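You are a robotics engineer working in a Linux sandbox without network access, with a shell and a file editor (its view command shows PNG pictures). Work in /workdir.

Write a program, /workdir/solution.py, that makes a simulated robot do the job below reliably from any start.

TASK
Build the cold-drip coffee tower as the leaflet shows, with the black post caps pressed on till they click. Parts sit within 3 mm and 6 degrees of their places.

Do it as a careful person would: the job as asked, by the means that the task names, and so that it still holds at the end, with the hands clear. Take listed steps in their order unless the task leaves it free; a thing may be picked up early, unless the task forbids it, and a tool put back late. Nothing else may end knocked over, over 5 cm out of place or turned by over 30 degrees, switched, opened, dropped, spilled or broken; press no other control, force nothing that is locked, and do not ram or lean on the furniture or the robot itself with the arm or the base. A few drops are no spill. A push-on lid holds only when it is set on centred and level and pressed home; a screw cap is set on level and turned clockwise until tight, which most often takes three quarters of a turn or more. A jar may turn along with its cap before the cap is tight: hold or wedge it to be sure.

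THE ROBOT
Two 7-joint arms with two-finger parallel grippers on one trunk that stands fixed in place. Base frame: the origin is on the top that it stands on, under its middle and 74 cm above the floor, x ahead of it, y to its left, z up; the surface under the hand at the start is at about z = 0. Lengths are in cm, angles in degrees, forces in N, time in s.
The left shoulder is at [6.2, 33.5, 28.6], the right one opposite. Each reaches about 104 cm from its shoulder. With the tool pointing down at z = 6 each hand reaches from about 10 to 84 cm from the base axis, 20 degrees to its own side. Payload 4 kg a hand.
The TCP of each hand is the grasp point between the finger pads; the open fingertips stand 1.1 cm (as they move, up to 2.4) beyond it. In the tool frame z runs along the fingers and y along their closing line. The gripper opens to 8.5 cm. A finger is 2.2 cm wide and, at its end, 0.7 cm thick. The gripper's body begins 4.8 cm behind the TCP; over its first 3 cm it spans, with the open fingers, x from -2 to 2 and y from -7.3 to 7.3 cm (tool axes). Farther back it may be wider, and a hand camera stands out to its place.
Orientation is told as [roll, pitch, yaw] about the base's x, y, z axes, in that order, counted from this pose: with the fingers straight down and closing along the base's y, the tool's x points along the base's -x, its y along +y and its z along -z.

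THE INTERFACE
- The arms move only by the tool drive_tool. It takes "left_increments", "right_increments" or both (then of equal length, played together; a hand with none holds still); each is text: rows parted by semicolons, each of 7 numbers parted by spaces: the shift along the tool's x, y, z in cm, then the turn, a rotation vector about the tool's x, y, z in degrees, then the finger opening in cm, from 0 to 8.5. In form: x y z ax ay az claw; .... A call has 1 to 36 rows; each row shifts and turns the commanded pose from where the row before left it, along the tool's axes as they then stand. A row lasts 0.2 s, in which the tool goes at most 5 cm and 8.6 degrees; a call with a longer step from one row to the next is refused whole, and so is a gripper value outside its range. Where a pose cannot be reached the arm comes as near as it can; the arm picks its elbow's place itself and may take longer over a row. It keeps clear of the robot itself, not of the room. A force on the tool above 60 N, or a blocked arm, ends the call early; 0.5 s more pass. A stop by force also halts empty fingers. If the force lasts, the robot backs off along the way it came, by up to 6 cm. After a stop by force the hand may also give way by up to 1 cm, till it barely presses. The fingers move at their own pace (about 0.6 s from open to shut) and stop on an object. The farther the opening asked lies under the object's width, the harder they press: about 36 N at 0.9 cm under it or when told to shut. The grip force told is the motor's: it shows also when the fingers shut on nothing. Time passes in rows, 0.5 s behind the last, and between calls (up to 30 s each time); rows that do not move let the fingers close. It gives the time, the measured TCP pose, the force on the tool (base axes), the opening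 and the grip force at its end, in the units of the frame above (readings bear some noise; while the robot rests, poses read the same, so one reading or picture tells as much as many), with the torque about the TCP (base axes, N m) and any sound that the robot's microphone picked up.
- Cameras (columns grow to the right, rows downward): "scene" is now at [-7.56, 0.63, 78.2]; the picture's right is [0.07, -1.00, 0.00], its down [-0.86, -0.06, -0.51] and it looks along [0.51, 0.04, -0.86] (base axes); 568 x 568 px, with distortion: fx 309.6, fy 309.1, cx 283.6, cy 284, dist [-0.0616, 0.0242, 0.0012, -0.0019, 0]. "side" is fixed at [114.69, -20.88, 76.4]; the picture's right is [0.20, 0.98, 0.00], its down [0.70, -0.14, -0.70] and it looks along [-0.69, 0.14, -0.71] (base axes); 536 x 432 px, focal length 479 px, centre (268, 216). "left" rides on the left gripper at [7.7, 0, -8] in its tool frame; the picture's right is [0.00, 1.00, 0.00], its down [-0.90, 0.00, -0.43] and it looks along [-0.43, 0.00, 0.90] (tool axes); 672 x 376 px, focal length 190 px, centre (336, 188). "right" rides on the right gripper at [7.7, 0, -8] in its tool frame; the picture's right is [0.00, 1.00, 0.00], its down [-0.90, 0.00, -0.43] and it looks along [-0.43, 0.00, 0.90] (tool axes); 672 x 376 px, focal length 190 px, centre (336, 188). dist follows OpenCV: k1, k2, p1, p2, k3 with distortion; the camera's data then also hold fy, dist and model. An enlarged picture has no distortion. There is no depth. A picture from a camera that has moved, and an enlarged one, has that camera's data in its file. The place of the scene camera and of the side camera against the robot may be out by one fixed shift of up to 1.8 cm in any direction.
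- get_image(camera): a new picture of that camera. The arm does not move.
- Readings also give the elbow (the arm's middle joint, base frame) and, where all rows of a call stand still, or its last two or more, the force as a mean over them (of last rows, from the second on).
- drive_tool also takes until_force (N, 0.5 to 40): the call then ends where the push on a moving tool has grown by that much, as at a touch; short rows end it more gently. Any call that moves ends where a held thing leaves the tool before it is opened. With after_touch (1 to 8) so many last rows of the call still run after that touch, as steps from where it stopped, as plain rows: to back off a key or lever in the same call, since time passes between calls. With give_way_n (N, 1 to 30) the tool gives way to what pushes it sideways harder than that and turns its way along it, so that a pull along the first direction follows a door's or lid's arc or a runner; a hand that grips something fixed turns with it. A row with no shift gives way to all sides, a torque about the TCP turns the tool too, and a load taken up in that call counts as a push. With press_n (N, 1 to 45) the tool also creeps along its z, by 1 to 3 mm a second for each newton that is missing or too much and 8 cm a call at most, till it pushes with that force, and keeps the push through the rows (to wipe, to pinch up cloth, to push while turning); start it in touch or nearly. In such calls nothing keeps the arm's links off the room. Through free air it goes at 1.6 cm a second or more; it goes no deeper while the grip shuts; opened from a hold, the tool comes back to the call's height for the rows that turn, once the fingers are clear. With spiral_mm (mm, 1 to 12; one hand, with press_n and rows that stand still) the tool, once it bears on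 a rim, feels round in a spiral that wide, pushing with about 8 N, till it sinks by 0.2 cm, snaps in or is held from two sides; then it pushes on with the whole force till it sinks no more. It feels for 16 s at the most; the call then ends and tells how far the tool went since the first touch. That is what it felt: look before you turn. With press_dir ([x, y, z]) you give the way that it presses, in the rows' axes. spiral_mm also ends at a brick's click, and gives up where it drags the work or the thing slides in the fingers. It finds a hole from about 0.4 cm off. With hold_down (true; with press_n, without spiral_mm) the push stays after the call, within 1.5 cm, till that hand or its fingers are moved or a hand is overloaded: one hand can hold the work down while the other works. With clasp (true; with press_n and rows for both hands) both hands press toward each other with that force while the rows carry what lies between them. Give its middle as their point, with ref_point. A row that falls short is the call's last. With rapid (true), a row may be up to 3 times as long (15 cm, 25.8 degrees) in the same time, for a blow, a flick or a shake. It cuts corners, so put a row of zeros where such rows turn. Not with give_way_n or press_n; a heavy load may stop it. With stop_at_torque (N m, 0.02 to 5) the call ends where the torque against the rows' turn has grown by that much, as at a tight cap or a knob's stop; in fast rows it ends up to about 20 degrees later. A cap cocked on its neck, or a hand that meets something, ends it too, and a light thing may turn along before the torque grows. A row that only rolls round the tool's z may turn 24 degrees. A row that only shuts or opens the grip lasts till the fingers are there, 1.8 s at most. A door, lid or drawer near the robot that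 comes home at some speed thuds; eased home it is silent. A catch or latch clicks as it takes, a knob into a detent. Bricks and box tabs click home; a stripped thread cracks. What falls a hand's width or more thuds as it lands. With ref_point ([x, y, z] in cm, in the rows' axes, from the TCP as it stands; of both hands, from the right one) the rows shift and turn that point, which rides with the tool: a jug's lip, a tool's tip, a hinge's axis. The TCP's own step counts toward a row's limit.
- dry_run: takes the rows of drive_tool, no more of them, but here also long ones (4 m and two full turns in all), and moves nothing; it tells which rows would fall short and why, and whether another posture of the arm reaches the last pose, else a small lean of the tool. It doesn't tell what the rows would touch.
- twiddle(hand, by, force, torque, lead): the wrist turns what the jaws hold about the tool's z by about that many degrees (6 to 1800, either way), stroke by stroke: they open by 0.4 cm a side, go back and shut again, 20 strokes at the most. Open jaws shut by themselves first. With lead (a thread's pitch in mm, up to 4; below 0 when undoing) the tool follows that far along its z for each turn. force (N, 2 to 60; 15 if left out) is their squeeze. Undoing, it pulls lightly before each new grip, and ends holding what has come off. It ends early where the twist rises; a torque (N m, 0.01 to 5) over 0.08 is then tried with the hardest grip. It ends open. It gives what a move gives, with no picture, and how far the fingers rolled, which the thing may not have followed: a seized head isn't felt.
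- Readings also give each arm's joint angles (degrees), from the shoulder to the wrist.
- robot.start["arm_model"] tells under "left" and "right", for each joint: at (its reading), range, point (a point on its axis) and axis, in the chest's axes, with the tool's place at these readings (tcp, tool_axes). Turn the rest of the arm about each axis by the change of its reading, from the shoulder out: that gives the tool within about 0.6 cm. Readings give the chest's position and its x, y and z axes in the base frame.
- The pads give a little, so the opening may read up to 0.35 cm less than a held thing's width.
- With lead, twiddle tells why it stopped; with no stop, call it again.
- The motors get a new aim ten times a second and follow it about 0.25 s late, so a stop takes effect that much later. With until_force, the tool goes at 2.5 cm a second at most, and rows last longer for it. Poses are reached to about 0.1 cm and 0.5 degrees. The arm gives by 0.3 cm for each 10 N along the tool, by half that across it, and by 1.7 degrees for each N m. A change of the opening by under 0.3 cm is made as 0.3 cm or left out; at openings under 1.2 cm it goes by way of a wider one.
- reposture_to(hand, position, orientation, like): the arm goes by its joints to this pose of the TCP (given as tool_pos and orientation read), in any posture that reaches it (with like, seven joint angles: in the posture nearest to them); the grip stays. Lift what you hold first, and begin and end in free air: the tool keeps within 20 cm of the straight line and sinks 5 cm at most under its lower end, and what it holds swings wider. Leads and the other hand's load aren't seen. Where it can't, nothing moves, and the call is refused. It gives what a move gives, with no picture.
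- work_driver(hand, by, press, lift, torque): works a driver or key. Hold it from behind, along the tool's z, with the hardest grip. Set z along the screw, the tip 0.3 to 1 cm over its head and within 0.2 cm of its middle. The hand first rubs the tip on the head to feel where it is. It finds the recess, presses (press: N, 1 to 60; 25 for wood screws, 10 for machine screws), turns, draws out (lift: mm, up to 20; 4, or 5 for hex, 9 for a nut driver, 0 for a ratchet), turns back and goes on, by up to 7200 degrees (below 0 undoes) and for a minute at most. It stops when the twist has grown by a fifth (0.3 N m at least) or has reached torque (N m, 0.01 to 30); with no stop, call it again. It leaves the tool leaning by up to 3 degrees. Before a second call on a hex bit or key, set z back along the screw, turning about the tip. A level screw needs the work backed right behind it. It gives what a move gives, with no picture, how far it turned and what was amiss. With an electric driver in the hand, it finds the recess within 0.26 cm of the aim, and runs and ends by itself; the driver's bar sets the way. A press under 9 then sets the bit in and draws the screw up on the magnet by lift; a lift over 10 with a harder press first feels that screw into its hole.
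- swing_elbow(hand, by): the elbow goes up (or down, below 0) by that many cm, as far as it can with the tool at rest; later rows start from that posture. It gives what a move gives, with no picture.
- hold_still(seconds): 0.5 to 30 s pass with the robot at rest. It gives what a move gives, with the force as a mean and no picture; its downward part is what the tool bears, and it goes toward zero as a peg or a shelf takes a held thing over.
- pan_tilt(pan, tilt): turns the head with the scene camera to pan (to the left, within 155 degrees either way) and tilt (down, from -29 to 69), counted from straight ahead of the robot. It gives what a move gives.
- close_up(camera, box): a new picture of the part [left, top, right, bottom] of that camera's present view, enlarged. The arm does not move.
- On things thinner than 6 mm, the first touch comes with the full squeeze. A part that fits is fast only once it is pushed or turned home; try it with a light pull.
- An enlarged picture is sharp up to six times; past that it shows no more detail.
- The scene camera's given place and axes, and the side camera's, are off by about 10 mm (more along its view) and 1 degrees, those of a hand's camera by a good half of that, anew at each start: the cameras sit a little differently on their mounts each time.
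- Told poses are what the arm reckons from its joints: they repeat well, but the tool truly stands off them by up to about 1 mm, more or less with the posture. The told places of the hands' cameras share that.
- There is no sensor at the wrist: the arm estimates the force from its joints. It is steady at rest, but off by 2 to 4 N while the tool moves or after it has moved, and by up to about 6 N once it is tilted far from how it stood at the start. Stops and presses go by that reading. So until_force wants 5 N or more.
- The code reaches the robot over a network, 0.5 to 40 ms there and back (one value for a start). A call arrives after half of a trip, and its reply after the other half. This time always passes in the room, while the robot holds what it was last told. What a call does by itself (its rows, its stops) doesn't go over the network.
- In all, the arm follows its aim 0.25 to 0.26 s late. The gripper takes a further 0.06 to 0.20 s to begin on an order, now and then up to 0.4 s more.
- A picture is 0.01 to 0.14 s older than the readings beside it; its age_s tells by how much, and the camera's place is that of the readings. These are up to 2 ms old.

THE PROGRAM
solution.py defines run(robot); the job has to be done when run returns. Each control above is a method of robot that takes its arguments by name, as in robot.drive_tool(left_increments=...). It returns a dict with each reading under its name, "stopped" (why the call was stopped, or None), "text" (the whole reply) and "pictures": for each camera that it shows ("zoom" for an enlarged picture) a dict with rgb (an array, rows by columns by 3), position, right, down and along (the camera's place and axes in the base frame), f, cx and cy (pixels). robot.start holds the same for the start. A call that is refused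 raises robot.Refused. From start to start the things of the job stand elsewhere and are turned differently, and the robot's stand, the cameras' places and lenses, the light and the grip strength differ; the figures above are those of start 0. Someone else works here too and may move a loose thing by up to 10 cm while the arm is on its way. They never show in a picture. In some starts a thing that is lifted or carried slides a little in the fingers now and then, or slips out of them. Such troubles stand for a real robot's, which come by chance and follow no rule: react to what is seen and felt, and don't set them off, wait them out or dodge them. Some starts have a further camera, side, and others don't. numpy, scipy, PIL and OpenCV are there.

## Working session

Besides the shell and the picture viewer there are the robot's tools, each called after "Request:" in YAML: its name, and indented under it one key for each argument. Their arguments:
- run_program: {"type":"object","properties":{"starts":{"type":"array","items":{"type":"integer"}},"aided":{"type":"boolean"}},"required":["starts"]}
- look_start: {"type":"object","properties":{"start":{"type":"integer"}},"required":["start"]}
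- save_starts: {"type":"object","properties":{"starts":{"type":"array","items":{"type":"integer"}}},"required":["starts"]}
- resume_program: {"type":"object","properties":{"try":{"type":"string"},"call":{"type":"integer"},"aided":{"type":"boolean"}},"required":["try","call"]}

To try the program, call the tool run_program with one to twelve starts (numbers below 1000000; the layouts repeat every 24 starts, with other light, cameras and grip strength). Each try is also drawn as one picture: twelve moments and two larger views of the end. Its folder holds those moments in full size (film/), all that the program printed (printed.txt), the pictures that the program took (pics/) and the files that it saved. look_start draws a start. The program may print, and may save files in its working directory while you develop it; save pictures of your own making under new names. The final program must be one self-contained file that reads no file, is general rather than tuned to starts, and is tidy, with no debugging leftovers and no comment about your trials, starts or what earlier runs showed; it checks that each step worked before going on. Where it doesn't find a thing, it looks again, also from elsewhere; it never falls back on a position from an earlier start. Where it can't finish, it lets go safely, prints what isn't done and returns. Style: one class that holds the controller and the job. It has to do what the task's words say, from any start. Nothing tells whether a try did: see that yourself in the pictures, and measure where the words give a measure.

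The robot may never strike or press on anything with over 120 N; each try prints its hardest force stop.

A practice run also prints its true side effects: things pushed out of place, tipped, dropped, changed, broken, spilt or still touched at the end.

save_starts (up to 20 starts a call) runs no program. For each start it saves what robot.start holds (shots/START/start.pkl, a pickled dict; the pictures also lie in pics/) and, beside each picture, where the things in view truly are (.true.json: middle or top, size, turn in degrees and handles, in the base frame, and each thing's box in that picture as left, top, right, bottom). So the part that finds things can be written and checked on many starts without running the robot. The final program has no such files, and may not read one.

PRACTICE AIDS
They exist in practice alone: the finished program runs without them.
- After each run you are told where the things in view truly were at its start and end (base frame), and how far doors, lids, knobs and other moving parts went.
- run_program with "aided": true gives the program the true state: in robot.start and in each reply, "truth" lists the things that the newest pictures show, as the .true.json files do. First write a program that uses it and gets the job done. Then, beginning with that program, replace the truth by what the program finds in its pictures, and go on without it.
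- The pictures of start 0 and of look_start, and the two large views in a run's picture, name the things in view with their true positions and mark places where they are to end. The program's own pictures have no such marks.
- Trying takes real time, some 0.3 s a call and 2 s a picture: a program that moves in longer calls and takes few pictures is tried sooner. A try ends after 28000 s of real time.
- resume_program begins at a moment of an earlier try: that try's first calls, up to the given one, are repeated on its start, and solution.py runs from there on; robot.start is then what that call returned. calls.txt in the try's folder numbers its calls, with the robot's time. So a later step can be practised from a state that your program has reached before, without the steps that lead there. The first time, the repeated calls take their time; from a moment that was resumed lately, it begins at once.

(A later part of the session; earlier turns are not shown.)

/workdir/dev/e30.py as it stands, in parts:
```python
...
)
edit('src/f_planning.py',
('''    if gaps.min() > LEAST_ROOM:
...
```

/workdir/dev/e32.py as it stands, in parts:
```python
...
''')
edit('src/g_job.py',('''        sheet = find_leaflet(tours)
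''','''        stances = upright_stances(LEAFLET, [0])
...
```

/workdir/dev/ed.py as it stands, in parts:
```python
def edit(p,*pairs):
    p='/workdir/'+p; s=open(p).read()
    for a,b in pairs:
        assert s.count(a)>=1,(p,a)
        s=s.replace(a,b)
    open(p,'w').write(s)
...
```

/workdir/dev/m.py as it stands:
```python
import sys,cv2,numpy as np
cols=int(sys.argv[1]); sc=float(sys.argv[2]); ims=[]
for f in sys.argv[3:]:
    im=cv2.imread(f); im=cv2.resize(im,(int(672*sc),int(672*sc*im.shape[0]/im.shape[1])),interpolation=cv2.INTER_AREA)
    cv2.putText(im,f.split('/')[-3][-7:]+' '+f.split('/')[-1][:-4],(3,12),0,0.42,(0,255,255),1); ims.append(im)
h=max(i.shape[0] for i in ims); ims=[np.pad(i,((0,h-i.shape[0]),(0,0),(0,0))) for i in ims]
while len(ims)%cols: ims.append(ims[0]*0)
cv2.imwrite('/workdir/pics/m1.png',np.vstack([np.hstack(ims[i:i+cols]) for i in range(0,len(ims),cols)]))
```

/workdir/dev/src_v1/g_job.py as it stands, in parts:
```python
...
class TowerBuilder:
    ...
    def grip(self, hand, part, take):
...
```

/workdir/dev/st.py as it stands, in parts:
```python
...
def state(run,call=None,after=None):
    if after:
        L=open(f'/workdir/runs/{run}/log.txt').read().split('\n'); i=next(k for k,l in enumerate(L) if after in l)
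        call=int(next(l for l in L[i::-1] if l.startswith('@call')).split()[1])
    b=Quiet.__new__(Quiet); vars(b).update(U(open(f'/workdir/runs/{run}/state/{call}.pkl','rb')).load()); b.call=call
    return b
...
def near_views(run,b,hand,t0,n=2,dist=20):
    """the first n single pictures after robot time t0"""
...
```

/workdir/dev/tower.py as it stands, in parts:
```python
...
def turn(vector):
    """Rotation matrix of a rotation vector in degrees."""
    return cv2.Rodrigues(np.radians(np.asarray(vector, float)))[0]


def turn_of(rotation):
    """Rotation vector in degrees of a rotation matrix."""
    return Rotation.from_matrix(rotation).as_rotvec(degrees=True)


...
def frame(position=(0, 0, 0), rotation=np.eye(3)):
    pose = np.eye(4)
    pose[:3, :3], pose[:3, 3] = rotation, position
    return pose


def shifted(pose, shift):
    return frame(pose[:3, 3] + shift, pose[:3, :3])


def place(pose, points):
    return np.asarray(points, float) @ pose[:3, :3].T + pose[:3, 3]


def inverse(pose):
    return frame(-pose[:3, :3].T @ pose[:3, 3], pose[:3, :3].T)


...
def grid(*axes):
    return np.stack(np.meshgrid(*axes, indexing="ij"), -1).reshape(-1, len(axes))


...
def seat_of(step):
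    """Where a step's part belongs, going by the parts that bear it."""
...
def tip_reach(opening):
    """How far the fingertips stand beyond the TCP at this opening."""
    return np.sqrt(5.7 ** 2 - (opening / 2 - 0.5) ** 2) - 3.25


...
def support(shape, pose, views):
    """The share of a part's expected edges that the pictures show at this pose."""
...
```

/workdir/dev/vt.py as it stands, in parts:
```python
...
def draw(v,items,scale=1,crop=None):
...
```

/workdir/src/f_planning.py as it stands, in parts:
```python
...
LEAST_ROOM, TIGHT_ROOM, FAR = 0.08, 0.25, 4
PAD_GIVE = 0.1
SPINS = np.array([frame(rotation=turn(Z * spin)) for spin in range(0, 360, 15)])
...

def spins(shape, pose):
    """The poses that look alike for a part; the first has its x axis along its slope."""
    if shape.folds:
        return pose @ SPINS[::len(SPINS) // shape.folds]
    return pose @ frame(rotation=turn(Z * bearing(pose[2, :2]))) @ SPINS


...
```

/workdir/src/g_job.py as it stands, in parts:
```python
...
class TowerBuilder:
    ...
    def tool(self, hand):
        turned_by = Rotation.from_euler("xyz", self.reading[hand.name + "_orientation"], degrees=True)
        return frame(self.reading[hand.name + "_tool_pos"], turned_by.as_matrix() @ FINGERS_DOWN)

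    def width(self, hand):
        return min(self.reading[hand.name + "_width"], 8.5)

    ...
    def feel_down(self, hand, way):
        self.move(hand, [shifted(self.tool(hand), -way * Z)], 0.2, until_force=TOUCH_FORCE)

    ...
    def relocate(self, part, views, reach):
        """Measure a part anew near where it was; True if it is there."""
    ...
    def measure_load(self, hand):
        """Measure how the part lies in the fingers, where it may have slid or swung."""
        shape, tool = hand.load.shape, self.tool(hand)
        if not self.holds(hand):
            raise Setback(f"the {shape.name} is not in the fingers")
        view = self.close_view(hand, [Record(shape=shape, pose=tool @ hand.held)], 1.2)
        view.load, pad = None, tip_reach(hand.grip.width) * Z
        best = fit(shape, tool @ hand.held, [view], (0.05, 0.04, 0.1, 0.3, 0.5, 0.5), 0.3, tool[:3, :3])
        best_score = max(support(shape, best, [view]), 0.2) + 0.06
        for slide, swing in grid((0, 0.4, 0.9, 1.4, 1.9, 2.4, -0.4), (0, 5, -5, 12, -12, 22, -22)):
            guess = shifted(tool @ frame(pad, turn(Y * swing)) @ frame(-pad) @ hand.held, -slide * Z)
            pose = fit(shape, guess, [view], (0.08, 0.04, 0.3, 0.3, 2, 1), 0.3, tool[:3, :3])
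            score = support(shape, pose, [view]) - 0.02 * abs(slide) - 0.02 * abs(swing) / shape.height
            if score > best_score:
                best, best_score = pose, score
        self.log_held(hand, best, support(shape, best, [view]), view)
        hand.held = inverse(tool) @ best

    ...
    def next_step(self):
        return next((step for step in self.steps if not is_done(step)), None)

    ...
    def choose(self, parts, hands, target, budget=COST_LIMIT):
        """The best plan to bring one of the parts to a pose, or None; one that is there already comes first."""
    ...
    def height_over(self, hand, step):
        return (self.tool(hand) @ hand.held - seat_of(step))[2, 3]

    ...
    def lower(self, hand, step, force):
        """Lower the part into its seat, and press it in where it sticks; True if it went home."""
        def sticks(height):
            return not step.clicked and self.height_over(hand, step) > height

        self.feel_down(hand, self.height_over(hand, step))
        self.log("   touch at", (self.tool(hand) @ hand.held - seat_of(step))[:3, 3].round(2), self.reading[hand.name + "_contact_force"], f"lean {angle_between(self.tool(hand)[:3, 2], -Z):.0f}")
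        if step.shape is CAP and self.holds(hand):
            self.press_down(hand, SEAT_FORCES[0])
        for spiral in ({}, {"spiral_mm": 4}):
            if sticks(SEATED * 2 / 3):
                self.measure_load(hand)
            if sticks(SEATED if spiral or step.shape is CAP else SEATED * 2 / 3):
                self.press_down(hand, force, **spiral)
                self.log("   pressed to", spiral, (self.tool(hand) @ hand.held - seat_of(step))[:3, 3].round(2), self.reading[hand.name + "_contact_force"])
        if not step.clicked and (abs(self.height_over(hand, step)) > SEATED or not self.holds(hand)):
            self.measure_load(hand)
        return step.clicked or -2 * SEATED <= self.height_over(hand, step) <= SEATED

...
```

Request:
run_program:
  starts: [15,19,2,7,3,18,10]
  aided: true

```text
start 15: the program ran to its end; ended at 1493 s after 1276 calls; force stops 0; side effects: drip high0 on the floor; picture: runs/026_start15/film.png
truly, at the start (base frame, cm): coffee tower base middle [42.8, -6.2, 1.3], turned 86.0 degrees; walnut post middle [45.4, -46.2, 7.8], turned 92.0 degrees; brass post middle [38.8, -43.8, 6.6], turned 92.0 degrees; walnut post middle [45.2, -40.7, 7.8], turned 92.0 degrees; brass post middle [38.6, -38.3, 6.6], turned 92.0 degrees; walnut post middle [45.0, -35.3, 7.8], turned 92.0 degrees; brass post middle [38.5, -32.8, 6.6], turned 92.0 degrees; walnut shelf middle [57.6, -40.7, 2.5], turned 92.0 degrees; maple shelf middle [54.6, -30.5, 2.5], turned 152.0 degrees; coffee carafe middle [39.2, 15.4, 5.2], turned 99.0 degrees; brewing cup middle [46.1, 25.8, 5.0], turned 96.0 degrees; steel filter middle [56.3, 15.3, 4.8], turned 23.0 degrees; brass dripper middle [56.0, 22.4, 3.2], turned 5.0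 degrees; water funnel middle [43.5, 46.2, 2.9], turned 5.0 degrees; funnel lid middle [57.2, 38.6, 2.8], turned 176.0 degrees; post cap middle [45.3, -29.2, 2.3], turned 2.0 degrees
truly, at the end (base frame, cm): coffee tower base middle [42.8, -6.2, 1.3], turned 86.0 degrees; walnut post middle [46.4, -0.7, 7.5], turned -90.0 degrees; brass post middle [102.3, -3.1, -73.0], turned 34.0 degrees; walnut post middle [36.2, -5.7, 7.5], turned -153.0 degrees; brass post middle [46.5, -0.7, 18.7], turned -159.0 degrees; walnut post middle [45.7, -12.1, 7.5], turned 155.0 degrees; brass post middle [36.2, -5.7, 18.7], turned 131.0 degrees; walnut shelf middle [41.1, -6.1, 12.2], turned 86.0 degrees; maple shelf middle [54.6, -30.5, 2.5], turned 152.0 degrees; coffee carafe middle [42.8, -6.1, 6.2], turned 89.0 degrees; brewing cup middle [42.8, -6.1, 14.9], turned 57.0 degrees; steel filter middle [42.9, -6.1, 16.7], turned -14.0 degrees; brass dripper middle [56.0, 22.4, 3.2], turned 5.0 degrees; water funnel middle [43.5, 46.2, 2.9], turned 5.0 degrees; funnel lid middle [57.2, 38.6, 2.8], turned 176.0 degrees; post cap middle [45.3, -29.2, 2.3], turned 2.0 degrees
Setback at the walnut post: practice drop
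Setback at the brass post: the brass post does not sit in its place
Setback at the brass post: the brass post has gone from its place
Setback at the brass post: the brass post has gone from its place
Setback at the brass post: the fingers did not close on the brass post
Setback at the brass post: the brass post has gone from its place
Setback at the brass post: the brass post has gone from its place
Setback at the brass post: the brass post has been moved
Setback at the brass post: the brass post has gone from its place
Setback at the brass post: the fingers met something at the brass post
Setback at the brass post: the brass post has gone from its place
Setback at the brass post: the brass post has gone from its place
Not built in: brass post, maple shelf, post cap, post cap, post cap, brass dripper, water funnel, funnel lid
built 9 real 3015 s

start 19: the program ran to its end; ended at 1301 s after 1052 calls; force stops 0; side effects: none; picture: runs/026_start19/film.png
truly, at the start (base frame, cm): coffee tower base middle [45.4, -2.0, 1.3], turned 101.0 degrees; walnut post middle [44.8, -45.9, 7.8], turned 94.0 degrees; brass post middle [38.1, -43.7, 6.6], turned 94.0 degrees; walnut post middle [44.4, -40.5, 7.8], turned 94.0 degrees; brass post middle [37.8, -38.2, 6.6], turned 94.0 degrees; walnut post middle [44.1, -35.0, 7.8], turned 94.0 degrees; brass post middle [37.4, -32.7, 6.6], turned 94.0 degrees; walnut shelf middle [56.8, -40.1, 2.5], turned 94.0 degrees; maple shelf middle [53.5, -29.9, 2.5], turned 154.0 degrees; coffee carafe middle [46.2, 15.1, 5.2], turned -130.0 degrees; brewing cup middle [48.7, 25.6, 5.0], turned 90.0 degrees; steel filter middle [55.5, 13.9, 4.8], turned 58.0 degrees; brass dripper middle [57.8, 28.6, 3.2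], turned -166.0 degrees; water funnel middle [68.6, 36.2, 4.4], turned -107.0 degrees; funnel lid middle [53.0, 38.9, 2.5], turned 7.0 degrees; post cap middle [44.2, -28.9, 2.3], turned 4.0 degrees
truly, at the end (base frame, cm): coffee tower base middle [45.4, -2.0, 1.3], turned 101.0 degrees; walnut post middle [47.5, 4.3, 7.5], turned -122.0 degrees; brass post middle [47.5, 4.3, 18.7], turned -175.0 degrees; walnut post middle [39.0, -3.3, 7.5], turned -153.0 degrees; brass post middle [49.8, -7.0, 18.7], turned -123.0 degrees; walnut post middle [49.8, -6.9, 7.5], turned 149.0 degrees; brass post middle [39.0, -3.2, 18.7], turned 148.0 degrees; walnut shelf middle [43.8, -2.3, 12.2], turned 102.0 degrees; maple shelf middle [46.6, -3.2, 23.2], turned -139.0 degrees; coffee carafe middle [45.5, -1.9, 6.2], turned -161.0 degrees; brewing cup middle [45.5, -2.0, 14.9], turned 55.0 degrees; steel filter middle [45.4, -2.1, 16.7], turned 25.0 degrees; brass dripper middle [45.5, -2.0, 23.3], turned 120.0 degrees; water funnel middle [45.6, -2.0, 28.4], turned -153.0 degrees; funnel lid middle [45.6, -2.0, 33.6], turned -70.0 degrees; post cap middle [39.0, -3.2, 24.8], turned 62.0 degrees
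Setback at the carafe: practice drop
Setback at the walnut post: practice drop
Setback at the steel filter: the steel filter is not in the fingers
Setback at the brass post: practice drop
Setback at the brass post: stopped in row 8 (right hand): the held thing left the tool; the commanded pose is now the measured one
The tower is built.
built 17 real 2177 s

start 2: the program ran to its end; ended at 1472 s after 1217 calls; force stops 0; side effects: none; picture: runs/026_start2/film.png
truly, at the start (base frame, cm): coffee tower base middle [46.4, 3.7, 1.3], turned 66.0 degrees; walnut post middle [44.5, -36.0, 7.8], turned 90.0 degrees; brass post middle [38.0, -33.3, 6.6], turned 90.0 degrees; walnut post middle [44.5, -30.5, 7.8], turned 90.0 degrees; brass post middle [38.0, -27.8, 6.6], turned 90.0 degrees; walnut post middle [44.5, -25.0, 7.8], turned 90.0 degrees; brass post middle [38.0, -22.3, 6.6], turned 90.0 degrees; walnut shelf middle [56.8, -30.9, 2.5], turned 90.0 degrees; maple shelf middle [54.2, -20.5, 2.5], turned 150.0 degrees; coffee carafe middle [57.6, 23.6, 5.2], turned 118.0 degrees; brewing cup middle [45.6, 34.5, 5.0], turned 89.0 degrees; steel filter middle [36.9, 14.5, 1.4], turned 178.0 degrees; brass dripper middle [46.8, 27.8, 3.2], turned -76.0 degrees; water funnel middle [51.5, 54.2, 4.4], turned -117.0 degrees; funnel lid middle [62.5, 49.2, 2.1], turned 133.0 degrees; post cap middle [45.0, -19.0, 2.3], turned 0.0 degrees
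truly, at the end (base frame, cm): coffee tower base middle [46.3, 3.6, 1.3], turned 66.0 degrees; walnut post middle [40.3, 6.3, 7.5], turned -177.0 degrees; brass post middle [40.3, 6.3, 18.7], turned 134.0 degrees; walnut post middle [51.7, 7.5, 7.5], turned 124.0 degrees; brass post middle [51.7, 7.5, 18.7], turned 78.0 degrees; walnut post middle [47.1, -3.0, 7.5], turned 75.0 degrees; brass post middle [47.0, -3.0, 18.7], turned 52.0 degrees; walnut shelf middle [46.5, 1.9, 12.2], turned -174.0 degrees; maple shelf middle [46.5, 2.0, 23.2], turned -174.0 degrees; coffee carafe middle [46.3, 3.6, 6.2], turned 96.0 degrees; brewing cup middle [46.3, 3.7, 14.9], turned 32.0 degrees; steel filter middle [46.3, 3.8, 16.7], turned -38.0 degrees; brass dripper middle [46.4, 3.7, 23.3], turned -160.0 degrees; water funnel middle [46.4, 3.7, 28.4], turned -169.0 degrees; funnel lid middle [46.5, 3.7, 33.6], turned 59.0 degrees; post cap middle [40.3, 6.3, 24.8], turned -24.0 degrees
Setback at the carafe: practice drop
Setback at the brewing cup: the brewing cup has been moved
Setback at the brewing cup: practice drop
Setback at the post cap: the post cap is not in the fingers
Setback at the brass dripper: practice drop
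Setback at the brass dripper: the brass dripper did not stay where it was put
Setback at the water funnel: the water funnel is not in the fingers
The tower is built.
built 17 real 2564 s

start 7: the program ran to its end; ended at 1591 s after 1283 calls; force stops 0; side effects: none; picture: runs/026_start7/film.png
truly, at the start (base frame, cm): coffee tower base middle [39.7, -0.9, 1.3], turned 93.0 degrees; walnut post middle [39.5, -41.0, 7.8], turned 90.0 degrees; brass post middle [33.0, -38.3, 6.6], turned 90.0 degrees; walnut post middle [39.5, -35.5, 7.8], turned 90.0 degrees; brass post middle [33.0, -32.8, 6.6], turned 90.0 degrees; walnut post middle [39.5, -30.0, 7.8], turned 90.0 degrees; brass post middle [33.0, -27.3, 6.6], turned 90.0 degrees; walnut shelf middle [51.8, -35.9, 2.5], turned 90.0 degrees; maple shelf middle [49.2, -25.5, 2.5], turned 150.0 degrees; coffee carafe middle [36.0, 19.4, 5.2], turned -31.0 degrees; brewing cup middle [44.1, 29.7, 5.0], turned 88.0 degrees; steel filter middle [52.5, 23.4, 4.8], turned 69.0 degrees; brass dripper middle [37.6, 29.9, 3.2], turned 91.0 degrees; water funnel middle [46.2, 49.0, 4.4], turned 10.0 degrees; funnel lid middle [57.7, 11.8, 1.6], turned 47.0 degrees; post cap middle [40.0, -24.0, 2.3], turned 0.0 degrees
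truly, at the end (base frame, cm): coffee tower base middle [39.7, -0.9, 1.3], turned 93.0 degrees; walnut post middle [33.2, -1.4, 7.5], turned -156.0 degrees; brass post middle [33.2, -1.4, 18.7], turned -157.0 degrees; walnut post middle [43.3, -6.4, 7.5], turned -173.0 degrees; brass post middle [43.4, -6.5, 18.7], turned -176.0 degrees; walnut post middle [42.7, 4.9, 7.5], turned 130.0 degrees; brass post middle [42.8, 4.9, 18.7], turned 70.0 degrees; walnut shelf middle [38.1, -1.0, 12.2], turned 94.0 degrees; maple shelf middle [40.7, -2.3, 23.2], turned -147.0 degrees; coffee carafe middle [39.8, -1.0, 6.2], turned -133.0 degrees; brewing cup middle [39.9, -0.9, 14.9], turned 48.0 degrees; steel filter middle [39.9, -0.9, 16.7], turned 31.0 degrees; brass dripper middle [39.8, -0.9, 23.3], turned 48.0 degrees; water funnel middle [39.9, -0.9, 28.4], turned -58.0 degrees; funnel lid middle [39.9, -0.9, 33.6], turned -129.0 degrees; post cap middle [42.8, 4.9, 24.8], turned 11.0 degrees
Setback at the carafe: stopped in row 5 (left hand): the held thing left the tool; the commanded pose is now the measured one
Setback at the carafe: the carafe is not in the fingers
Setback at the brass post: the brass post is not in the fingers
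Setback at the brass post: practice drop
Setback at the brass dripper: practice drop
Setback at the funnel lid: practice drop
Setback at the funnel lid: the left hand falls short
The tower is built.
built 17 real 2418 s

start 3: the program ran to its end; ended at 1071 s after 872 calls; force stops 0; side effects: none; picture: runs/026_start3/film.png
truly, at the start (base frame, cm): coffee tower base middle [43.7, -1.7, 1.3], turned 84.0 degrees; walnut post middle [45.1, -45.7, 7.8], turned 92.0 degrees; brass post middle [38.5, -43.3, 6.6], turned 92.0 degrees; walnut post middle [44.9, -40.2, 7.8], turned 92.0 degrees; brass post middle [38.3, -37.8, 6.6], turned 92.0 degrees; walnut post middle [44.7, -34.7, 7.8], turned 92.0 degrees; brass post middle [38.1, -32.3, 6.6], turned 92.0 degrees; walnut shelf middle [57.3, -40.2, 2.5], turned 92.0 degrees; maple shelf middle [54.2, -29.9, 2.5], turned 152.0 degrees; coffee carafe middle [52.5, 14.5, 5.2], turned 0.0 degrees; brewing cup middle [48.0, 25.7, 5.0], turned 89.0 degrees; steel filter middle [39.0, 28.0, 4.8], turned 144.0 degrees; brass dripper middle [37.3, 15.1, 3.2], turned -179.0 degrees; water funnel middle [51.1, 41.5, 4.4], turned -95.0 degrees; funnel lid middle [61.5, 17.8, 2.8], turned 77.0 degrees; post cap middle [45.0, -28.7, 2.3], turned 2.0 degrees
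truly, at the end (base frame, cm): coffee tower base middle [43.7, -1.7, 1.3], turned 84.0 degrees; walnut post middle [37.1, -1.0, 7.5], turned -167.0 degrees; brass post middle [46.4, -7.8, 18.7], turned 143.0 degrees; walnut post middle [46.3, -7.8, 7.5], turned -139.0 degrees; brass post middle [47.6, 3.6, 18.7], turned -160.0 degrees; walnut post middle [47.6, 3.6, 7.5], turned 139.0 degrees; brass post middle [37.2, -1.0, 18.7], turned 142.0 degrees; walnut shelf middle [42.0, -1.6, 12.2], turned 83.0 degrees; maple shelf middle [44.4, -3.3, 23.2], turned -156.0 degrees; coffee carafe middle [43.7, -1.7, 6.2], turned -20.0 degrees; brewing cup middle [43.7, -1.7, 14.9], turned 48.0 degrees; steel filter middle [43.8, -1.8, 16.7], turned -96.0 degrees; brass dripper middle [43.8, -1.8, 23.3], turned 91.0 degrees; water funnel middle [43.8, -1.8, 28.4], turned -145.0 degrees; funnel lid middle [43.7, -1.8, 33.6], turned 59.0 degrees; post cap middle [47.6, 3.6, 24.8], turned -60.0 degrees
Setback at the steel filter: practice drop
Setback at the post cap: the post cap is not in the fingers
Setback at the brass dripper: practice drop
The tower is built.
built 17 real 1885 s

start 18: the program ran to its end; ended at 1912 s after 1643 calls; force stops 0; side effects: drip lid on the floor; picture: runs/026_start18/film.png
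truly, at the start (base frame, cm): coffee tower base middle [43.1, -1.4, 1.3], turned 80.0 degrees; walnut post middle [45.6, -46.0, 7.8], turned 97.0 degrees; brass post middle [38.8, -44.2, 6.6], turned 97.0 degrees; walnut post middle [44.9, -40.6, 7.8], turned 97.0 degrees; brass post middle [38.1, -38.7, 6.6], turned 97.0 degrees; walnut post middle [44.1, -35.1, 7.8], turned 97.0 degrees; brass post middle [37.3, -33.3, 6.6], turned 97.0 degrees; walnut shelf middle [57.1, -39.4, 2.5], turned 97.0 degrees; maple shelf middle [53.2, -29.4, 2.5], turned 157.0 degrees; coffee carafe middle [37.0, 18.1, 5.2], turned -44.0 degrees; brewing cup middle [46.9, 28.0, 5.0], turned 96.0 degrees; steel filter middle [59.2, 8.7, 3.6], turned -13.0 degrees; brass dripper middle [56.1, 24.9, 3.2], turned 173.0 degrees; water funnel middle [43.2, 38.1, 5.6], turned 106.0 degrees; funnel lid middle [66.9, 23.9, 2.3], turned -9.0 degrees; post cap middle [43.9, -29.1, 2.3], turned 7.0 degrees
truly, at the end (base frame, cm): coffee tower base middle [42.9, -1.4, 1.3], turned 79.0 degrees; walnut post middle [36.5, -0.2, 7.5], turned -167.0 degrees; brass post middle [36.5, -0.2, 18.7], turned 168.0 degrees; walnut post middle [47.2, 3.6, 7.5], turned 59.0 degrees; brass post middle [45.2, -7.6, 18.7], turned -169.0 degrees; walnut post middle [45.1, -7.6, 7.5], turned 161.0 degrees; brass post middle [47.3, 3.6, 18.7], turned 142.0 degrees; walnut shelf middle [43.5, -3.0, 12.2], turned -160.0 degrees; maple shelf middle [43.6, -2.9, 23.2], turned -160.0 degrees; coffee carafe middle [42.9, -1.3, 6.2], turned -61.0 degrees; brewing cup middle [43.0, -1.4, 14.9], turned 94.0 degrees; steel filter middle [43.0, -1.3, 16.7], turned 52.0 degrees; brass dripper middle [43.1, -1.4,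 23.3], turned 150.0 degrees; water funnel middle [43.1, -1.3, 28.4], turned 94.0 degrees; funnel lid middle [137.6, 4.2, -72.4], turned -7.0 degrees; post cap middle [36.5, -0.2, 24.8], turned -22.0 degrees
Setback at the walnut post: practice drop
Setback at the brewing cup: practice drop
Setback at the steel filter: practice drop
Setback at the post cap: practice drop
Setback at the water funnel: the water funnel is not in the fingers
Setback at the funnel lid: practice drop
Setback at the funnel lid: the funnel lid has gone from its place
Setback at the funnel lid: the funnel lid has gone from its place
Setback at the funnel lid: no funnel lid is in sight and reach
Setback at the funnel lid: the funnel lid has gone from its place
Setback at the funnel lid: no funnel lid is in sight and reach
Setback at the funnel lid: no funnel lid is in sight and reach
Setback at the funnel lid: the funnel lid has gone from its place
Setback at the funnel lid: no funnel lid is in sight and reach
Setback at the funnel lid: no funnel lid is in sight and reach
Not built in: funnel lid
built 16 real 3689 s

start 10: the program ran to its end; ended at 1760 s after 1450 calls; force stops 0; side effects: none; picture: runs/026_start10/film.png
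truly, at the start (base frame, cm): coffee tower base middle [43.1, -2.1, 1.3], turned 113.0 degrees; walnut post middle [44.5, -41.0, 7.8], turned 90.0 degrees; brass post middle [38.0, -38.3, 6.6], turned 90.0 degrees; walnut post middle [44.5, -35.5, 7.8], turned 90.0 degrees; brass post middle [38.0, -32.8, 6.6], turned 90.0 degrees; walnut post middle [44.5, -30.0, 7.8], turned 90.0 degrees; brass post middle [38.0, -27.3, 6.6], turned 90.0 degrees; walnut shelf middle [56.8, -35.9, 2.5], turned 90.0 degrees; maple shelf middle [54.2, -25.5, 2.5], turned 150.0 degrees; coffee carafe middle [46.6, 23.1, 5.2], turned -173.0 degrees; brewing cup middle [46.0, 32.7, 5.0], turned 86.0 degrees; steel filter middle [54.9, 18.7, 4.8], turned -33.0 degrees; brass dripper middle [37.5, 21.8, 3.2], turned 121.0 degrees; water funnel middle [36.2, 37.4, 5.6], turned 135.0 degrees; funnel lid middle [60.9, 48.4, 1.6], turned 117.0 degrees; post cap middle [45.0, -24.0, 2.3], turned 0.0 degrees
truly, at the end (base frame, cm): coffee tower base middle [43.1, -2.1, 1.3], turned 113.0 degrees; walnut post middle [37.0, -4.6, 7.5], turned -169.0 degrees; brass post middle [48.4, -6.2, 18.7], turned -135.0 degrees; walnut post middle [48.4, -6.2, 7.5], turned 172.0 degrees; brass post middle [37.0, -4.6, 18.7], turned 142.0 degrees; walnut post middle [44.0, 4.4, 7.5], turned 126.0 degrees; brass post middle [44.0, 4.4, 18.7], turned 73.0 degrees; walnut shelf middle [41.6, -2.8, 12.2], turned 112.0 degrees; maple shelf middle [44.4, -3.2, 23.2], turned -128.0 degrees; coffee carafe middle [43.1, -2.1, 6.2], turned 148.0 degrees; brewing cup middle [43.2, -2.1, 14.9], turned 35.0 degrees; steel filter middle [43.1, -2.1, 16.7], turned -63.0 degrees; brass dripper middle [43.1, -2.1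, 23.3], turned -160.0 degrees; water funnel middle [43.1, -2.1, 28.4], turned 78.0 degrees; funnel lid middle [43.2, -2.2, 33.6], turned 56.0 degrees; post cap middle [44.0, 4.4, 24.8], turned -89.0 degrees
Setback at the carafe: the carafe is not in the fingers
Setback at the brass post: practice drop
Setback at the post cap: practice drop
Setback at the post cap: the fingers met something at the post cap
Setback at the post cap: the fingers met something at the post cap
Setback at the post cap: the post cap has been moved
Setback at the post cap: the fingers met something at the post cap
Setback at the brass dripper: practice drop
Setback at the brass dripper: the brass dripper has gone from its place
Setback at the funnel lid: the funnel lid is not in the fingers
The tower is built.
built 17 real 3407 s
```

```bash
cd /workdir; n=$(grep -n "does not sit in its place" runs/026_start15/log.txt | head -1 | cut -d: -f1); sed -n "$((n-42)),$((n+14))p" runs/026_start15/log.txt | cut -c1-200; ls runs/026_start15/dbg | grep brass | head -40
```

```text
steel filter, left hand, t 446.3 [41.3, 20.6, -8.5, 91.8, 3.3, 67.8, -5.7]
   relocate 0.78 tint 0.99 [ 0.02 -0.    0.01]
   steel filter [56.24 15.16  4.86] tilt 0.2 cost 0.6 grip 0.0 pitch 0 lean 0
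      settle [ 0.05  0.09 -0.06] [ 0.2  0.2 -0.5]
      settle [-0.07 -0.02  0.07] [-0.  -0.2  0. ]
      settle [ 0.04 -0.02 -0.05] [-0.  -0.2  0. ]
   confirm 0.76 [ 0.    0.03 -0.02]
   confirm 0.68 [ 0.    0.02 -0.01]
   grip 1.25 41.8 [0.3, 0.9, 0.2] [-0.05  0.01  0.1 ]
   held 0.66 w 1.25 foot [-0.01  0.1   0.04] turn [ 0.1  0.3 -0. ]
   bearer brewing cup [42.7  -6.33 14.92] tilt 0.2 0.69 moved [ 0.03 -0.02  0.03]
   held 0.67 w 1.25 foot [0.04 0.   0.04] turn [ 0.1  0.3 -0. ]
   held 0.68 w 1.25 foot [-0.   -0.04 -0.  ] turn [ 0.  -0.1 -0. ]
      settle [0.03 0.06 0.04] [-0.1  0.3 -0.4]
      settle [ 0.02 -0.07 -0.1 ] [ 0.1 -0.1  0.1]
   touch at [-0.05  0.09  0.13] [0.6, 1.8, 0.7] lean 1
   relocate 0.74 tint 0.97 [-0.   -0.18 -0.28]
   check steel filter [-0.05 -0.09 -0.15] tilt 0.3
   TRUE steel filter | left [-0.1 -0.1] 16.7 0 own [-0.1  -0.11]
@call 380 troubled False real 1004
brass post, right hand, t 485.0 [16.5, 12.8, 43.1, 81.6, -8.9, 89.0, 9.9]
   relocate 0.78 tint 0.72 [ 0.1   0.05 -0.04]
   brass post [ 38.89 -43.77   6.55] tilt 0.3 cost 0.1 grip 0.0 pitch 0 lean 0
      settle [ 0.06 -0.07  0.04] [ 0.2 -0.  -0. ]
      settle [0.07 0.06 0.04] [ 0.2 -0.  -0. ]
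      settle [-0.08  0.03 -0.07] [-0.2  0.1 -0. ]
   confirm 0.80 [-0.01  0.02  0.  ]
   confirm 0.70 [-0.02  0.02  0.03]
   grip 2.01 41.2 [0.9, -2.4, 1.9] [-0.1   0.    0.01]
   held 0.44 w 0.96 foot [-0.65 -0.09  0.7 ] turn [ 0.3 -5.5  0.2]
   bearer walnut shelf [42.76 -6.17 12.25] tilt 0.4 0.60 moved [ 0.05  0.15 -0.02]
   held 0.46 w 0.96 foot [-0.    0.08  0.  ] turn [-0.2  0.1 -0. ]
   held 0.40 w 0.96 foot [-0.02 -0.11 -0.  ] turn [0.5 0.1 0.1]
      settle [ 0.01  0.04 -0.17] [ 0.  -0.3 -0.1]
      settle [-0.01  0.06 -0.01] [-0.4  0.1  0.4]
      settle [-0.09 -0.08  0.01] [ 0.3 -0.   0. ]
   touch at [ 0.08 -0.09 -0.06] [0.9, -2.8, 0.2] lean 5
   SOUND heard: thud ['heard']
   SOUND heard: thud, thud ['heard']
   relocate 0.23 tint 0.16 [-0.16  0.53  0.14]
   check brass post [ 0.08 -0.09 -0.06] tilt 0.4
   TRUE steel filter | right [0.1 0.1] 16.7 0 own [3.73 5.46]
SETBACK the brass post does not sit in its place 529.7
@call 414 troubled True real 1068
base [42.78 -6.25  0.04] 0.31 old 0.30
lacking brass post
stock 10 of 10 spots [112, 32, 3]
   S  water funnel [43.47 46.07  2.97] tilt 90.2 score 0.60 merit 0.54 rival 0.23
   S BAD brass post [68.77  4.87  2.19] tilt 83.8 score 0.54 merit 0.20 rival 0.26 [([102.3, -3.1, -73.0], 90), ([38.6, -38.3, 6.6], 0), ([38.5, -32.8, 6.6], 0)]
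   relocate 0.73 tint 0.96 [0.24 0.31 0.06]
   check steel filter [ 0.19  0.22 -0.09] tilt 0.1
   TRUE steel filter | right [0.1 0.1] 16.7 0 own [0.11 0.09]
   bearer brewing cup [42.83 -6.14 14.88] tilt 0.8 0.52 moved [ 0.08  0.16 -0.04]
@call 485 troubled False real 1201
brass post, right hand, t 597.9 [26.8, 23.1, -12.6, 88.4, 4.9, 69.0, -4.3]
   relocate 0.75 tint 0.69 [0.02 0.06 0.05]
   brass post [ 38.71 -38.26   6.6 ] tilt 0.3 cost 0.1 grip 0.0 pitch 0 lean 0
085_near_brasspost.jpg
086_near_brasspost.jpg
087_confirm_brasspost.jpg
088_confirm_brasspost.jpg
089_held_brasspost.jpg
092_held_brasspost.jpg
093_held_brasspost.jpg
094_check_brasspost.jpg
095_check_brasspost.jpg
100_near_brasspost.jpg
101_near_brasspost.jpg
102_confirm_brasspost.jpg
103_confirm_brasspost.jpg
104_held_brasspost.jpg
107_held_brasspost.jpg
108_held_brasspost.jpg
109_check_brasspost.jpg
110_check_brasspost.jpg
111_near_brasspost.jpg
112_near_brasspost.jpg
113_confirm_brasspost.jpg
114_confirm_brasspost.jpg
115_held_brasspost.jpg
118_held_brasspost.jpg
119_held_brasspost.jpg
120_check_brasspost.jpg
121_check_brasspost.jpg
122_near_brasspost.jpg
123_near_brasspost.jpg
126_check_brasspost.jpg
127_check_brasspost.jpg
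128_check_brasspost.jpg
129_check_brasspost.jpg
130_near_brasspost.jpg
131_near_brasspost.jpg
134_check_brasspost.jpg
135_check_brasspost.jpg
136_check_brasspost.jpg
137_check_brasspost.jpg
138_near_brasspost.jpg
```

```bash
cd /workdir; D=runs/026_start15/dbg; python3 dev/m.py 3 0.9 $D/088_confirm_brasspost.jpg $D/089_held_brasspost.jpg $D/092_held_brasspost.jpg $D/093_held_brasspost.jpg $D/094_check_brasspost.jpg $D/095_check_brasspost.jpg; grep -h "held .* w " runs/02[1-6]*/log.txt | awk '{print $4}' | sort -n | awk '{printf "%.1f\n",$1}' | uniq -c
```

```text
     16 0.5
      3 1.0
      1 1.1
     15 1.2
     66 1.3
     43 1.7
    294 1.8
     86 1.9
    411 2.0
     29 2.5
     41 2.6
      2 2.7
      1 3.3
     23 3.9
     40 4.0
      4 4.3
     48 4.4
     43 4.5
      6 5.3
     20 5.4
     54 5.5
      6 5.7
     28 5.8
     36 5.9
     13 6.0
```

View /workdir/pics/m1.png

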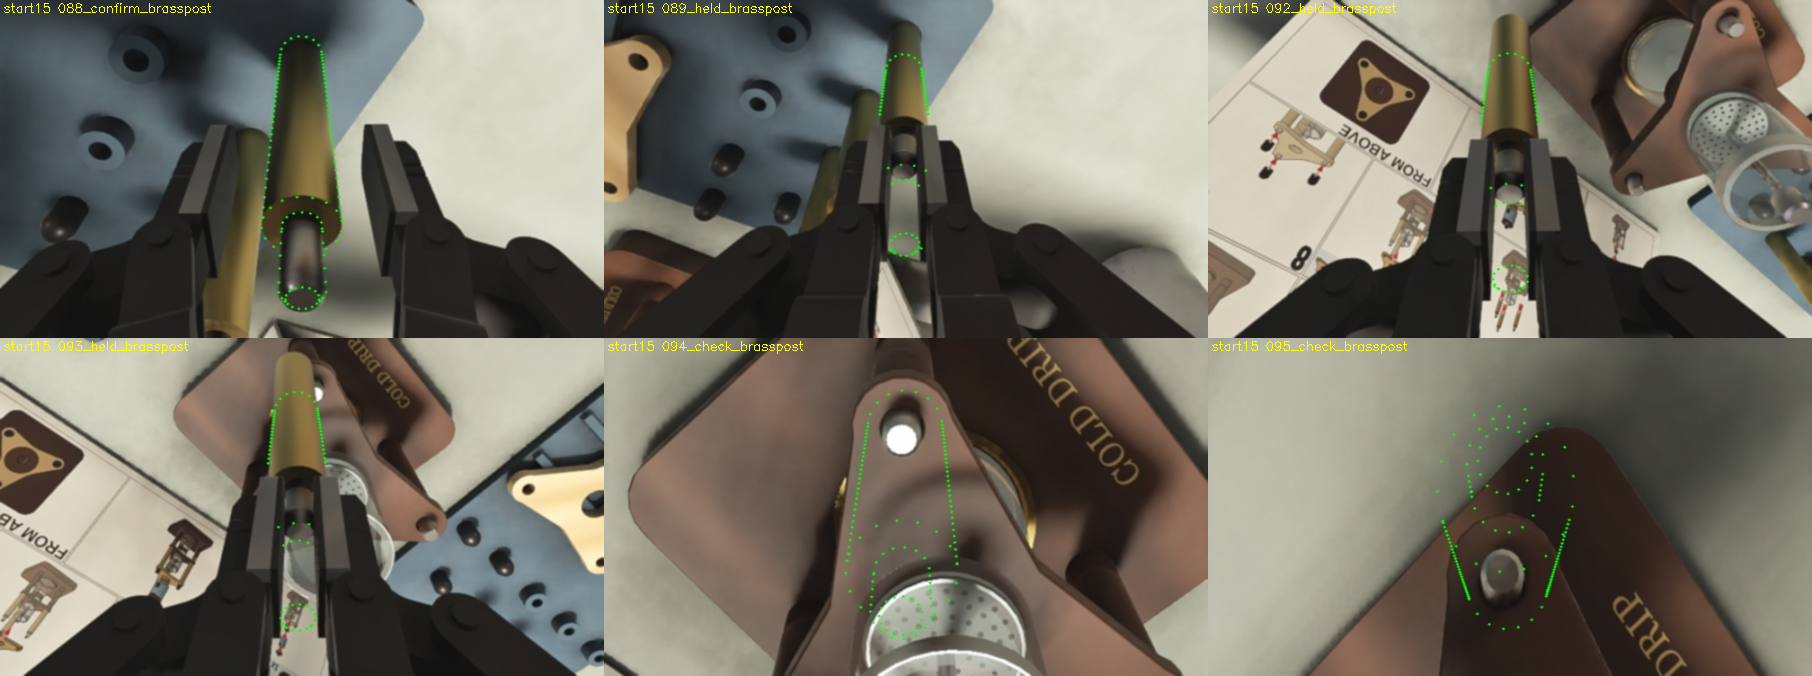

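```bash
cd /workdir; grep -n "feel_down(hand, self.height_over\|feel_down(hand, step" -r dev/src_v*/g_job.py dev/solution_v*.py | cut -c1-170; python3 - <<'EOF'
import re,glob,collections,numpy as np
D=collections.defaultdict(list)
for f in glob.glob('runs/02[2-6]*/log.txt'):
    name=None; last=None
    for l in open(f):
        m=re.match(r'([a-z ]+), (left|right) hand, t',l)
        if m: name=m.group(1)
        m=re.match(r'\s+touch at \[(.*?)\] \[(.*?)\]',l)
        if m: last=[float(m.group(1).split()[2]),float(m.group(2).split(',')[2])]
        m=re.match(r'\s+relocate (\S+) tint \S+ \[(.*?)\]',l)
        if m and last: D[name].append(last+[float(m.group(2).split()[2])]); last=None
for k,v in D.items():
    v=np.array(v); print(k,len(v),'height',np.percentile(v[:,0],[0,10,50,90,100]).round(2),'force',np.percentile(v[:,1],[0,10,50,90,100]).round(1),'fall',np.percentile(v[:,2],[0,10,50,90,100]).round(2))
EOF
grep -h -B1 -A1 "held .* w \(1.0\|1.1\|0.9\|3.[0-5]\|2.7\|4.[1-3]\)" runs/02[1-6]*/log.txt | cut -c1-150 | head -60
```

```text
dev/src_v1/g_job.py:508:        self.feel_down(hand, self.height_over(hand, step) + 0.5)
dev/src_v2/g_job.py:555:        self.feel_down(hand, self.height_over(hand, step))
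dev/src_v3/g_job.py:625:        self.feel_down(hand, self.height_over(hand, step))
dev/src_v4/g_job.py:642:        self.feel_down(hand, self.height_over(hand, step))
dev/solution_v2.py:1400:        self.feel_down(hand, self.height_over(hand, step))
carafe 28 height [0.02 0.03 0.06 0.79 0.85] force [-1.1 -0.1  1.   3.1  5.1] fall [-0.16 -0.09 -0.02  0.01  0.08]
walnut post 80 height [-0.04 -0.01  0.04  0.08  0.97] force [-3.  -0.2  1.   3.5  4.4] fall [-0.1  -0.06  0.    0.05  0.19]
walnut shelf 24 height [-0.03  0.01  0.04  0.09  0.15] force [-1.3  0.3  1.7  3.8  4.3] fall [-0.16 -0.09 -0.04  0.01  0.01]
brewing cup 24 height [-0.04 -0.04  0.01  0.05  0.08] force [-2.4 -1.7  0.5  1.6  2.5] fall [-0.15 -0.12 -0.06  0.01  0.08]
steel filter 23 height [-0.11 -0.05  0.01  0.13  0.18] force [-2.1 -0.7  0.7  1.9  3.9] fall [-0.28 -0.19 -0.07  0.05  0.09]
brass post 70 height [-0.08 -0.03  0.06  0.14  1.64] force [-2.8 -1.1  1.3  3.7  6. ] fall [-0.17 -0.15 -0.1  -0.04  0.14]
maple shelf 21 height [-0.07 -0.06  0.02  0.04  0.09] force [-3.1 -1.8  0.5  3.   3.7] fall [-0.16 -0.11 -0.06 -0.02  0.01]
post cap 61 height [-0.06  0.04  0.11  0.2   0.51] force [-0.7  0.6  2.9  5.   6.6] fall [-0.08  0.    0.05  0.15  0.3 ]
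brass dripper 17 height [-0.03 -0.03  0.    0.18  0.23] force [-3.7 -1.2  0.6  4.4  5.2] fall [-0.31 -0.18 -0.02  0.02  0.05]
water funnel 17 height [-0.03 -0.02  0.    0.05  0.08] force [-1.7 -1.6  0.1  1.4  2.2] fall [-0.09 -0.08 -0.01  0.01  0.07]
funnel lid 16 height [-0.04 -0.04  0.    0.72  1.39] force [-1.7  0.3  1.   4.6  5.3] fall [-0.1  -0.08 -0.04  0.    0.04]
   grip 4.39 27.7 [-0.4, 2.4, 2.2] [-0.   -0.01 -0.01]
   held 0.63 w 4.39 foot [ 0.03 -0.01 -0.07] turn [ 0.  -0.1  0. ]
   bearer base [42.98 -1.26  1.31] tilt 0.2 0.79 moved [-0.06  0.16  0.01]
   held 0.62 w 4.39 foot [-0.02  0.01  0.01] turn [ 0. -0. -0.]
   held 0.65 w 4.39 foot [ 0.05 -0.01 -0.03] turn [-0.   0.3 -0. ]
   touch at [-0.   -0.05  0.07] [-0.9, 1.5, 2.0] lean 0
--
   grip 4.35 30.1 [-0.1, -0.5, 0.0] [ 0.05 -0.02  0.03]
   held 0.68 w 4.35 foot [ 0.03  0.03 -0.02] turn [ 0.   0.1 -0. ]
   bearer base [39.48 -0.82  1.37] tilt 0.1 0.84 moved [-0.15  0.22  0.07]
   held 0.66 w 4.35 foot [ 0.01  0.08 -0.03] turn [-0.1  0.   0. ]
   held 0.67 w 4.35 foot [0.02 0.03 0.  ] turn [-0.  0.  0.]
   touch at [-0.04  0.03  0.02] [-0.6, -0.2, -0.4] lean 0
--
   grip 4.37 40.2 [-0.5, 0.1, 0.3] [-0.08 -0.07 -0.04]
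   held 0.64 w 4.37 foot [-0.03  0.05 -0.06] turn [-0.   0.1  0. ]
   bearer base [45.61 -7.92  1.33] tilt 0.1 0.83 moved [-0.15 -0.09  0.03]
   held 0.61 w 4.37 foot [ 0.04 -0.    0.03] turn [ 0.1  0.  -0. ]
   held 0.62 w 4.37 foot [ 0.02 -0.03 -0.01] turn [ 0. -0. -0.]
      settle [-0.02  0.06  0.02] [0.3 0.  0.2]
--
   grip 4.39 28.3 [-1.2, 2.5, 0.1] [-0.02 -0.1  -0.02]
   held 0.62 w 4.39 foot [ 0.06 -0.1  -0.1 ] turn [ 0.  0. -0.]
   bearer base [42.98 -1.25  1.32] tilt 0.2 0.81 moved [-0.08  0.18  0.02]
   held 0.63 w 4.39 foot [-0.    0.04 -0.02] turn [-0.  -0.1  0. ]
DROP carafe [43. -1. 13.] width 0.0
--
   grip 4.38 21.6 [-1.9, 1.0, 0.0] [-0.02 -0.07  0.07]
   held 0.66 w 4.38 foot [0.01 0.05 0.11] turn [ 0.1 -0.2  0. ]
   bearer base [43.06 -7.32  1.33] tilt 0.2 0.73 moved [-0.16  0.07  0.03]
   held 0.61 w 4.38 foot [ 0.03 -0.03  0.29] turn [0.  0.2 0. ]
   held 0.63 w 4.38 foot [-0.02  0.03  0.39] turn [ 0.1 -0.1  0. ]
   touch at [-0.06  0.    0.17] [-1.6, 1.4, 3.3] lean 0
--
stopped: stopped in row 2 (left hand): the held thing left the tool; the commanded pose is now the measured one
   held 0.09 w 1.09 foot [-0.01 -0.01  0.06] turn [-0.1 -0.5 -0. ]
   bearer base [44.42  6.14  1.29] tilt 0.2 0.72 moved [ 0.04 -0.13 -0.01]
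--
   grip 4.36 28.3 [-1.8, 1.2, 1.7] [-0.05 -0.01 -0.02]
   held 0.68 w 4.36 foot [ 0.   -0.05 -0.04] turn [-0.   0.1  0. ]
   bearer base [45.75 -8.21  1.36] tilt 0.1 0.81 moved [0.05 0.24 0.06]
   held 0.65 w 4.36 foot [-0.04  0.02  0.01] turn [-0.1 -0.  -0. ]
   held 0.69 w 4.36 foot [0.02 0.02 0.01] turn [-0.1  0.1 -0. ]
      settle [ 0.09 -0.04 -0.13] [-0.2  0.3 -0.2]
--
   grip 4.39 39.0 [-1.0, -0.5, 0.0] [ 0.02 -0.01  0.04]
   held 0.46 w 4.39 foot [ 0.01  0.   -0.01] turn [-0.1 -0.4  0.3]
   bearer base [45.36 -5.04  1.3 ] tilt 0.3 0.75 moved [ 0.03 -0.01 -0.  ]
   held 0.44 w 4.39 foot [0.04 0.06 0.05] turn [-0.1  0.2  0.3]
   held 0.42 w 4.39 foot [ 0.04  0.02 -0.01] turn [ 0.   0.1 -0. ]
      settle [-0.01  0.01  0.06] [-0.1 -0.1  0.1]
--
   touch at [-0.04  0.08  0.85] [-0.1, 1.5, 2.1] lean 0
   held 0.62 w 4.36 foot [ 0.   -0.01  0.79] turn [0.1 0.1 0. ]
   relocate 0.66 tint 0.99 [ 0.04 -0.   -0.05]
--
stopped: stopped in row 2 (left hand): the held thing left the tool; the commanded pose is now the measured one
   held 0.18 w 3.31 foot [-0.01 -0.    0.  ] turn [ 0. -0.  0.]
DROP brewing cup [51.  5. 23.] width 0.0
--
```

```bash
cd /workdir/dev; cat > e34.py <<'EOF'
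from ed import *
edit('src/f_planning.py',('''def spins(shape, pose):''','''def fills_grip(shape, held, width):
    """Whether a part at this pose in the tool's frame would keep the pads that far apart."""
    x, y, z = place(held, shape.skin).T
    between = y[(np.abs(x) < PAD_HALF_WIDTH) & (z < tip_reach(width)) & (z > tip_reach(width) - PAD_LENGTH)]
    return between.size > 0 and (shape.folds > 0 or abs(np.ptp(between) - width) < 0.6)


def spins(shape, pose):'''),
('PAD_GIVE = 0.1','PAD_LENGTH, PAD_GIVE = 3.8, 0.1'))
edit('src/g_job.py',
('''        for slide, swing in grid((0, 0.4, 0.9, 1.4, 1.9, 2.4, -0.4), (0, 5, -5, 12, -12, 22, -22)):
            guess = shifted(tool @ frame(pad, turn(Y * swing)) @ frame(-pad) @ hand.held, -slide * Z)
            pose = fit(shape, guess, [view], (0.08, 0.04, 0.3, 0.3, 2, 1), 0.3, tool[:3, :3])
            score = support(shape, pose, [view]) - 0.02 * abs(slide) - 0.02 * abs(swing) / shape.height
            if score > best_score:
                best, best_score = pose, score
''','''        for slide, swing in grid((0, -0.4, *np.arange(0.4, 7, 0.5)), (0, 5, -5, 12, -12, 22, -22)):
            guess = shifted(tool @ frame(pad, turn(Y * swing)) @ frame(-pad) @ hand.held, -slide * Z)
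            if fills_grip(shape, inverse(tool) @ guess, self.width(hand)):
                pose = fit(shape, guess, [view], (0.08, 0.04, 0.3, 0.3, 2, 1), 0.3, tool[:3, :3])
                score = support(shape, pose, [view]) - 0.02 * (min(abs(slide), 2.5) + abs(swing) / shape.height)
                if score > best_score:
                    best, best_score = pose, score
'''),
('''        """Lower the part into its seat, and press it in where it sticks; True if it went home."""
''','''        """Lower the part into its seat, and press it in where it sticks; True if it went home.

        A part that has slid in the fingers is lowered till its seat is felt.
        """
'''),
('''        self.feel_down(hand, self.height_over(hand, step))
''','''        slid = np.linalg.norm((hand.held @ hand.grip.tool)[:3, 3])
        self.feel_down(hand, self.height_over(hand, step) + 3 * SEATED * (slid > 0.6))
'''))
EOF
python3 e34.py; cat > g24.py <<'EOF'
from st import *
def replay(run,call,t0,shape,hi,k,width):
    b=state(run,call); hand=b.hands[hi]; V=near_views(run,b,hand,t0,8,12)
    part=min((p for p in b.loose if p.shape is shape),key=lambda p:np.linalg.norm((p.pose-V[3].tool)[:2,3]))
    for v in V: v.opening=4
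    b.relocate(part,V[:2],2); plan=b.choose([part],[hand],seat_of(b.next_step())); hand.grip=plan.grip; hand.load=part
    hand.held=inverse(V[3].tool)@part.pose; ims=[]
    b.log_held=lambda h,best,s,v:(print(round(s,2),(inverse(v.tool)@best-h.held)[:3,3].round(2),turn_of((inverse(v.tool)@best@inverse(h.held))[:3,:3]).round(1)),ims.append(draw(v,[(shape,best)])))
    for j in k:
        v=V[j]; v.opening=width; b.tool=lambda h:v.tool; b.width=lambda h:width; b.close_view=lambda *a:v
        t=time.time(); b.measure_load(hand); print('%.1fs'%(time.time()-t))
    cv2.imwrite('/workdir/pics/m1.png',np.hstack(ims)[...,::-1])
replay('026_start15',380,485.1,BRASS_POST,1,[4,7],0.96)
EOF
python3 g24.py
```

```text
0.56 [ 0.2  -0.02  4.1 ] [-0.2  2.4  0.1]
0.1s
0.69 [-0.03  0.    0.03] [-0.  0.  0.]
0.2s
```

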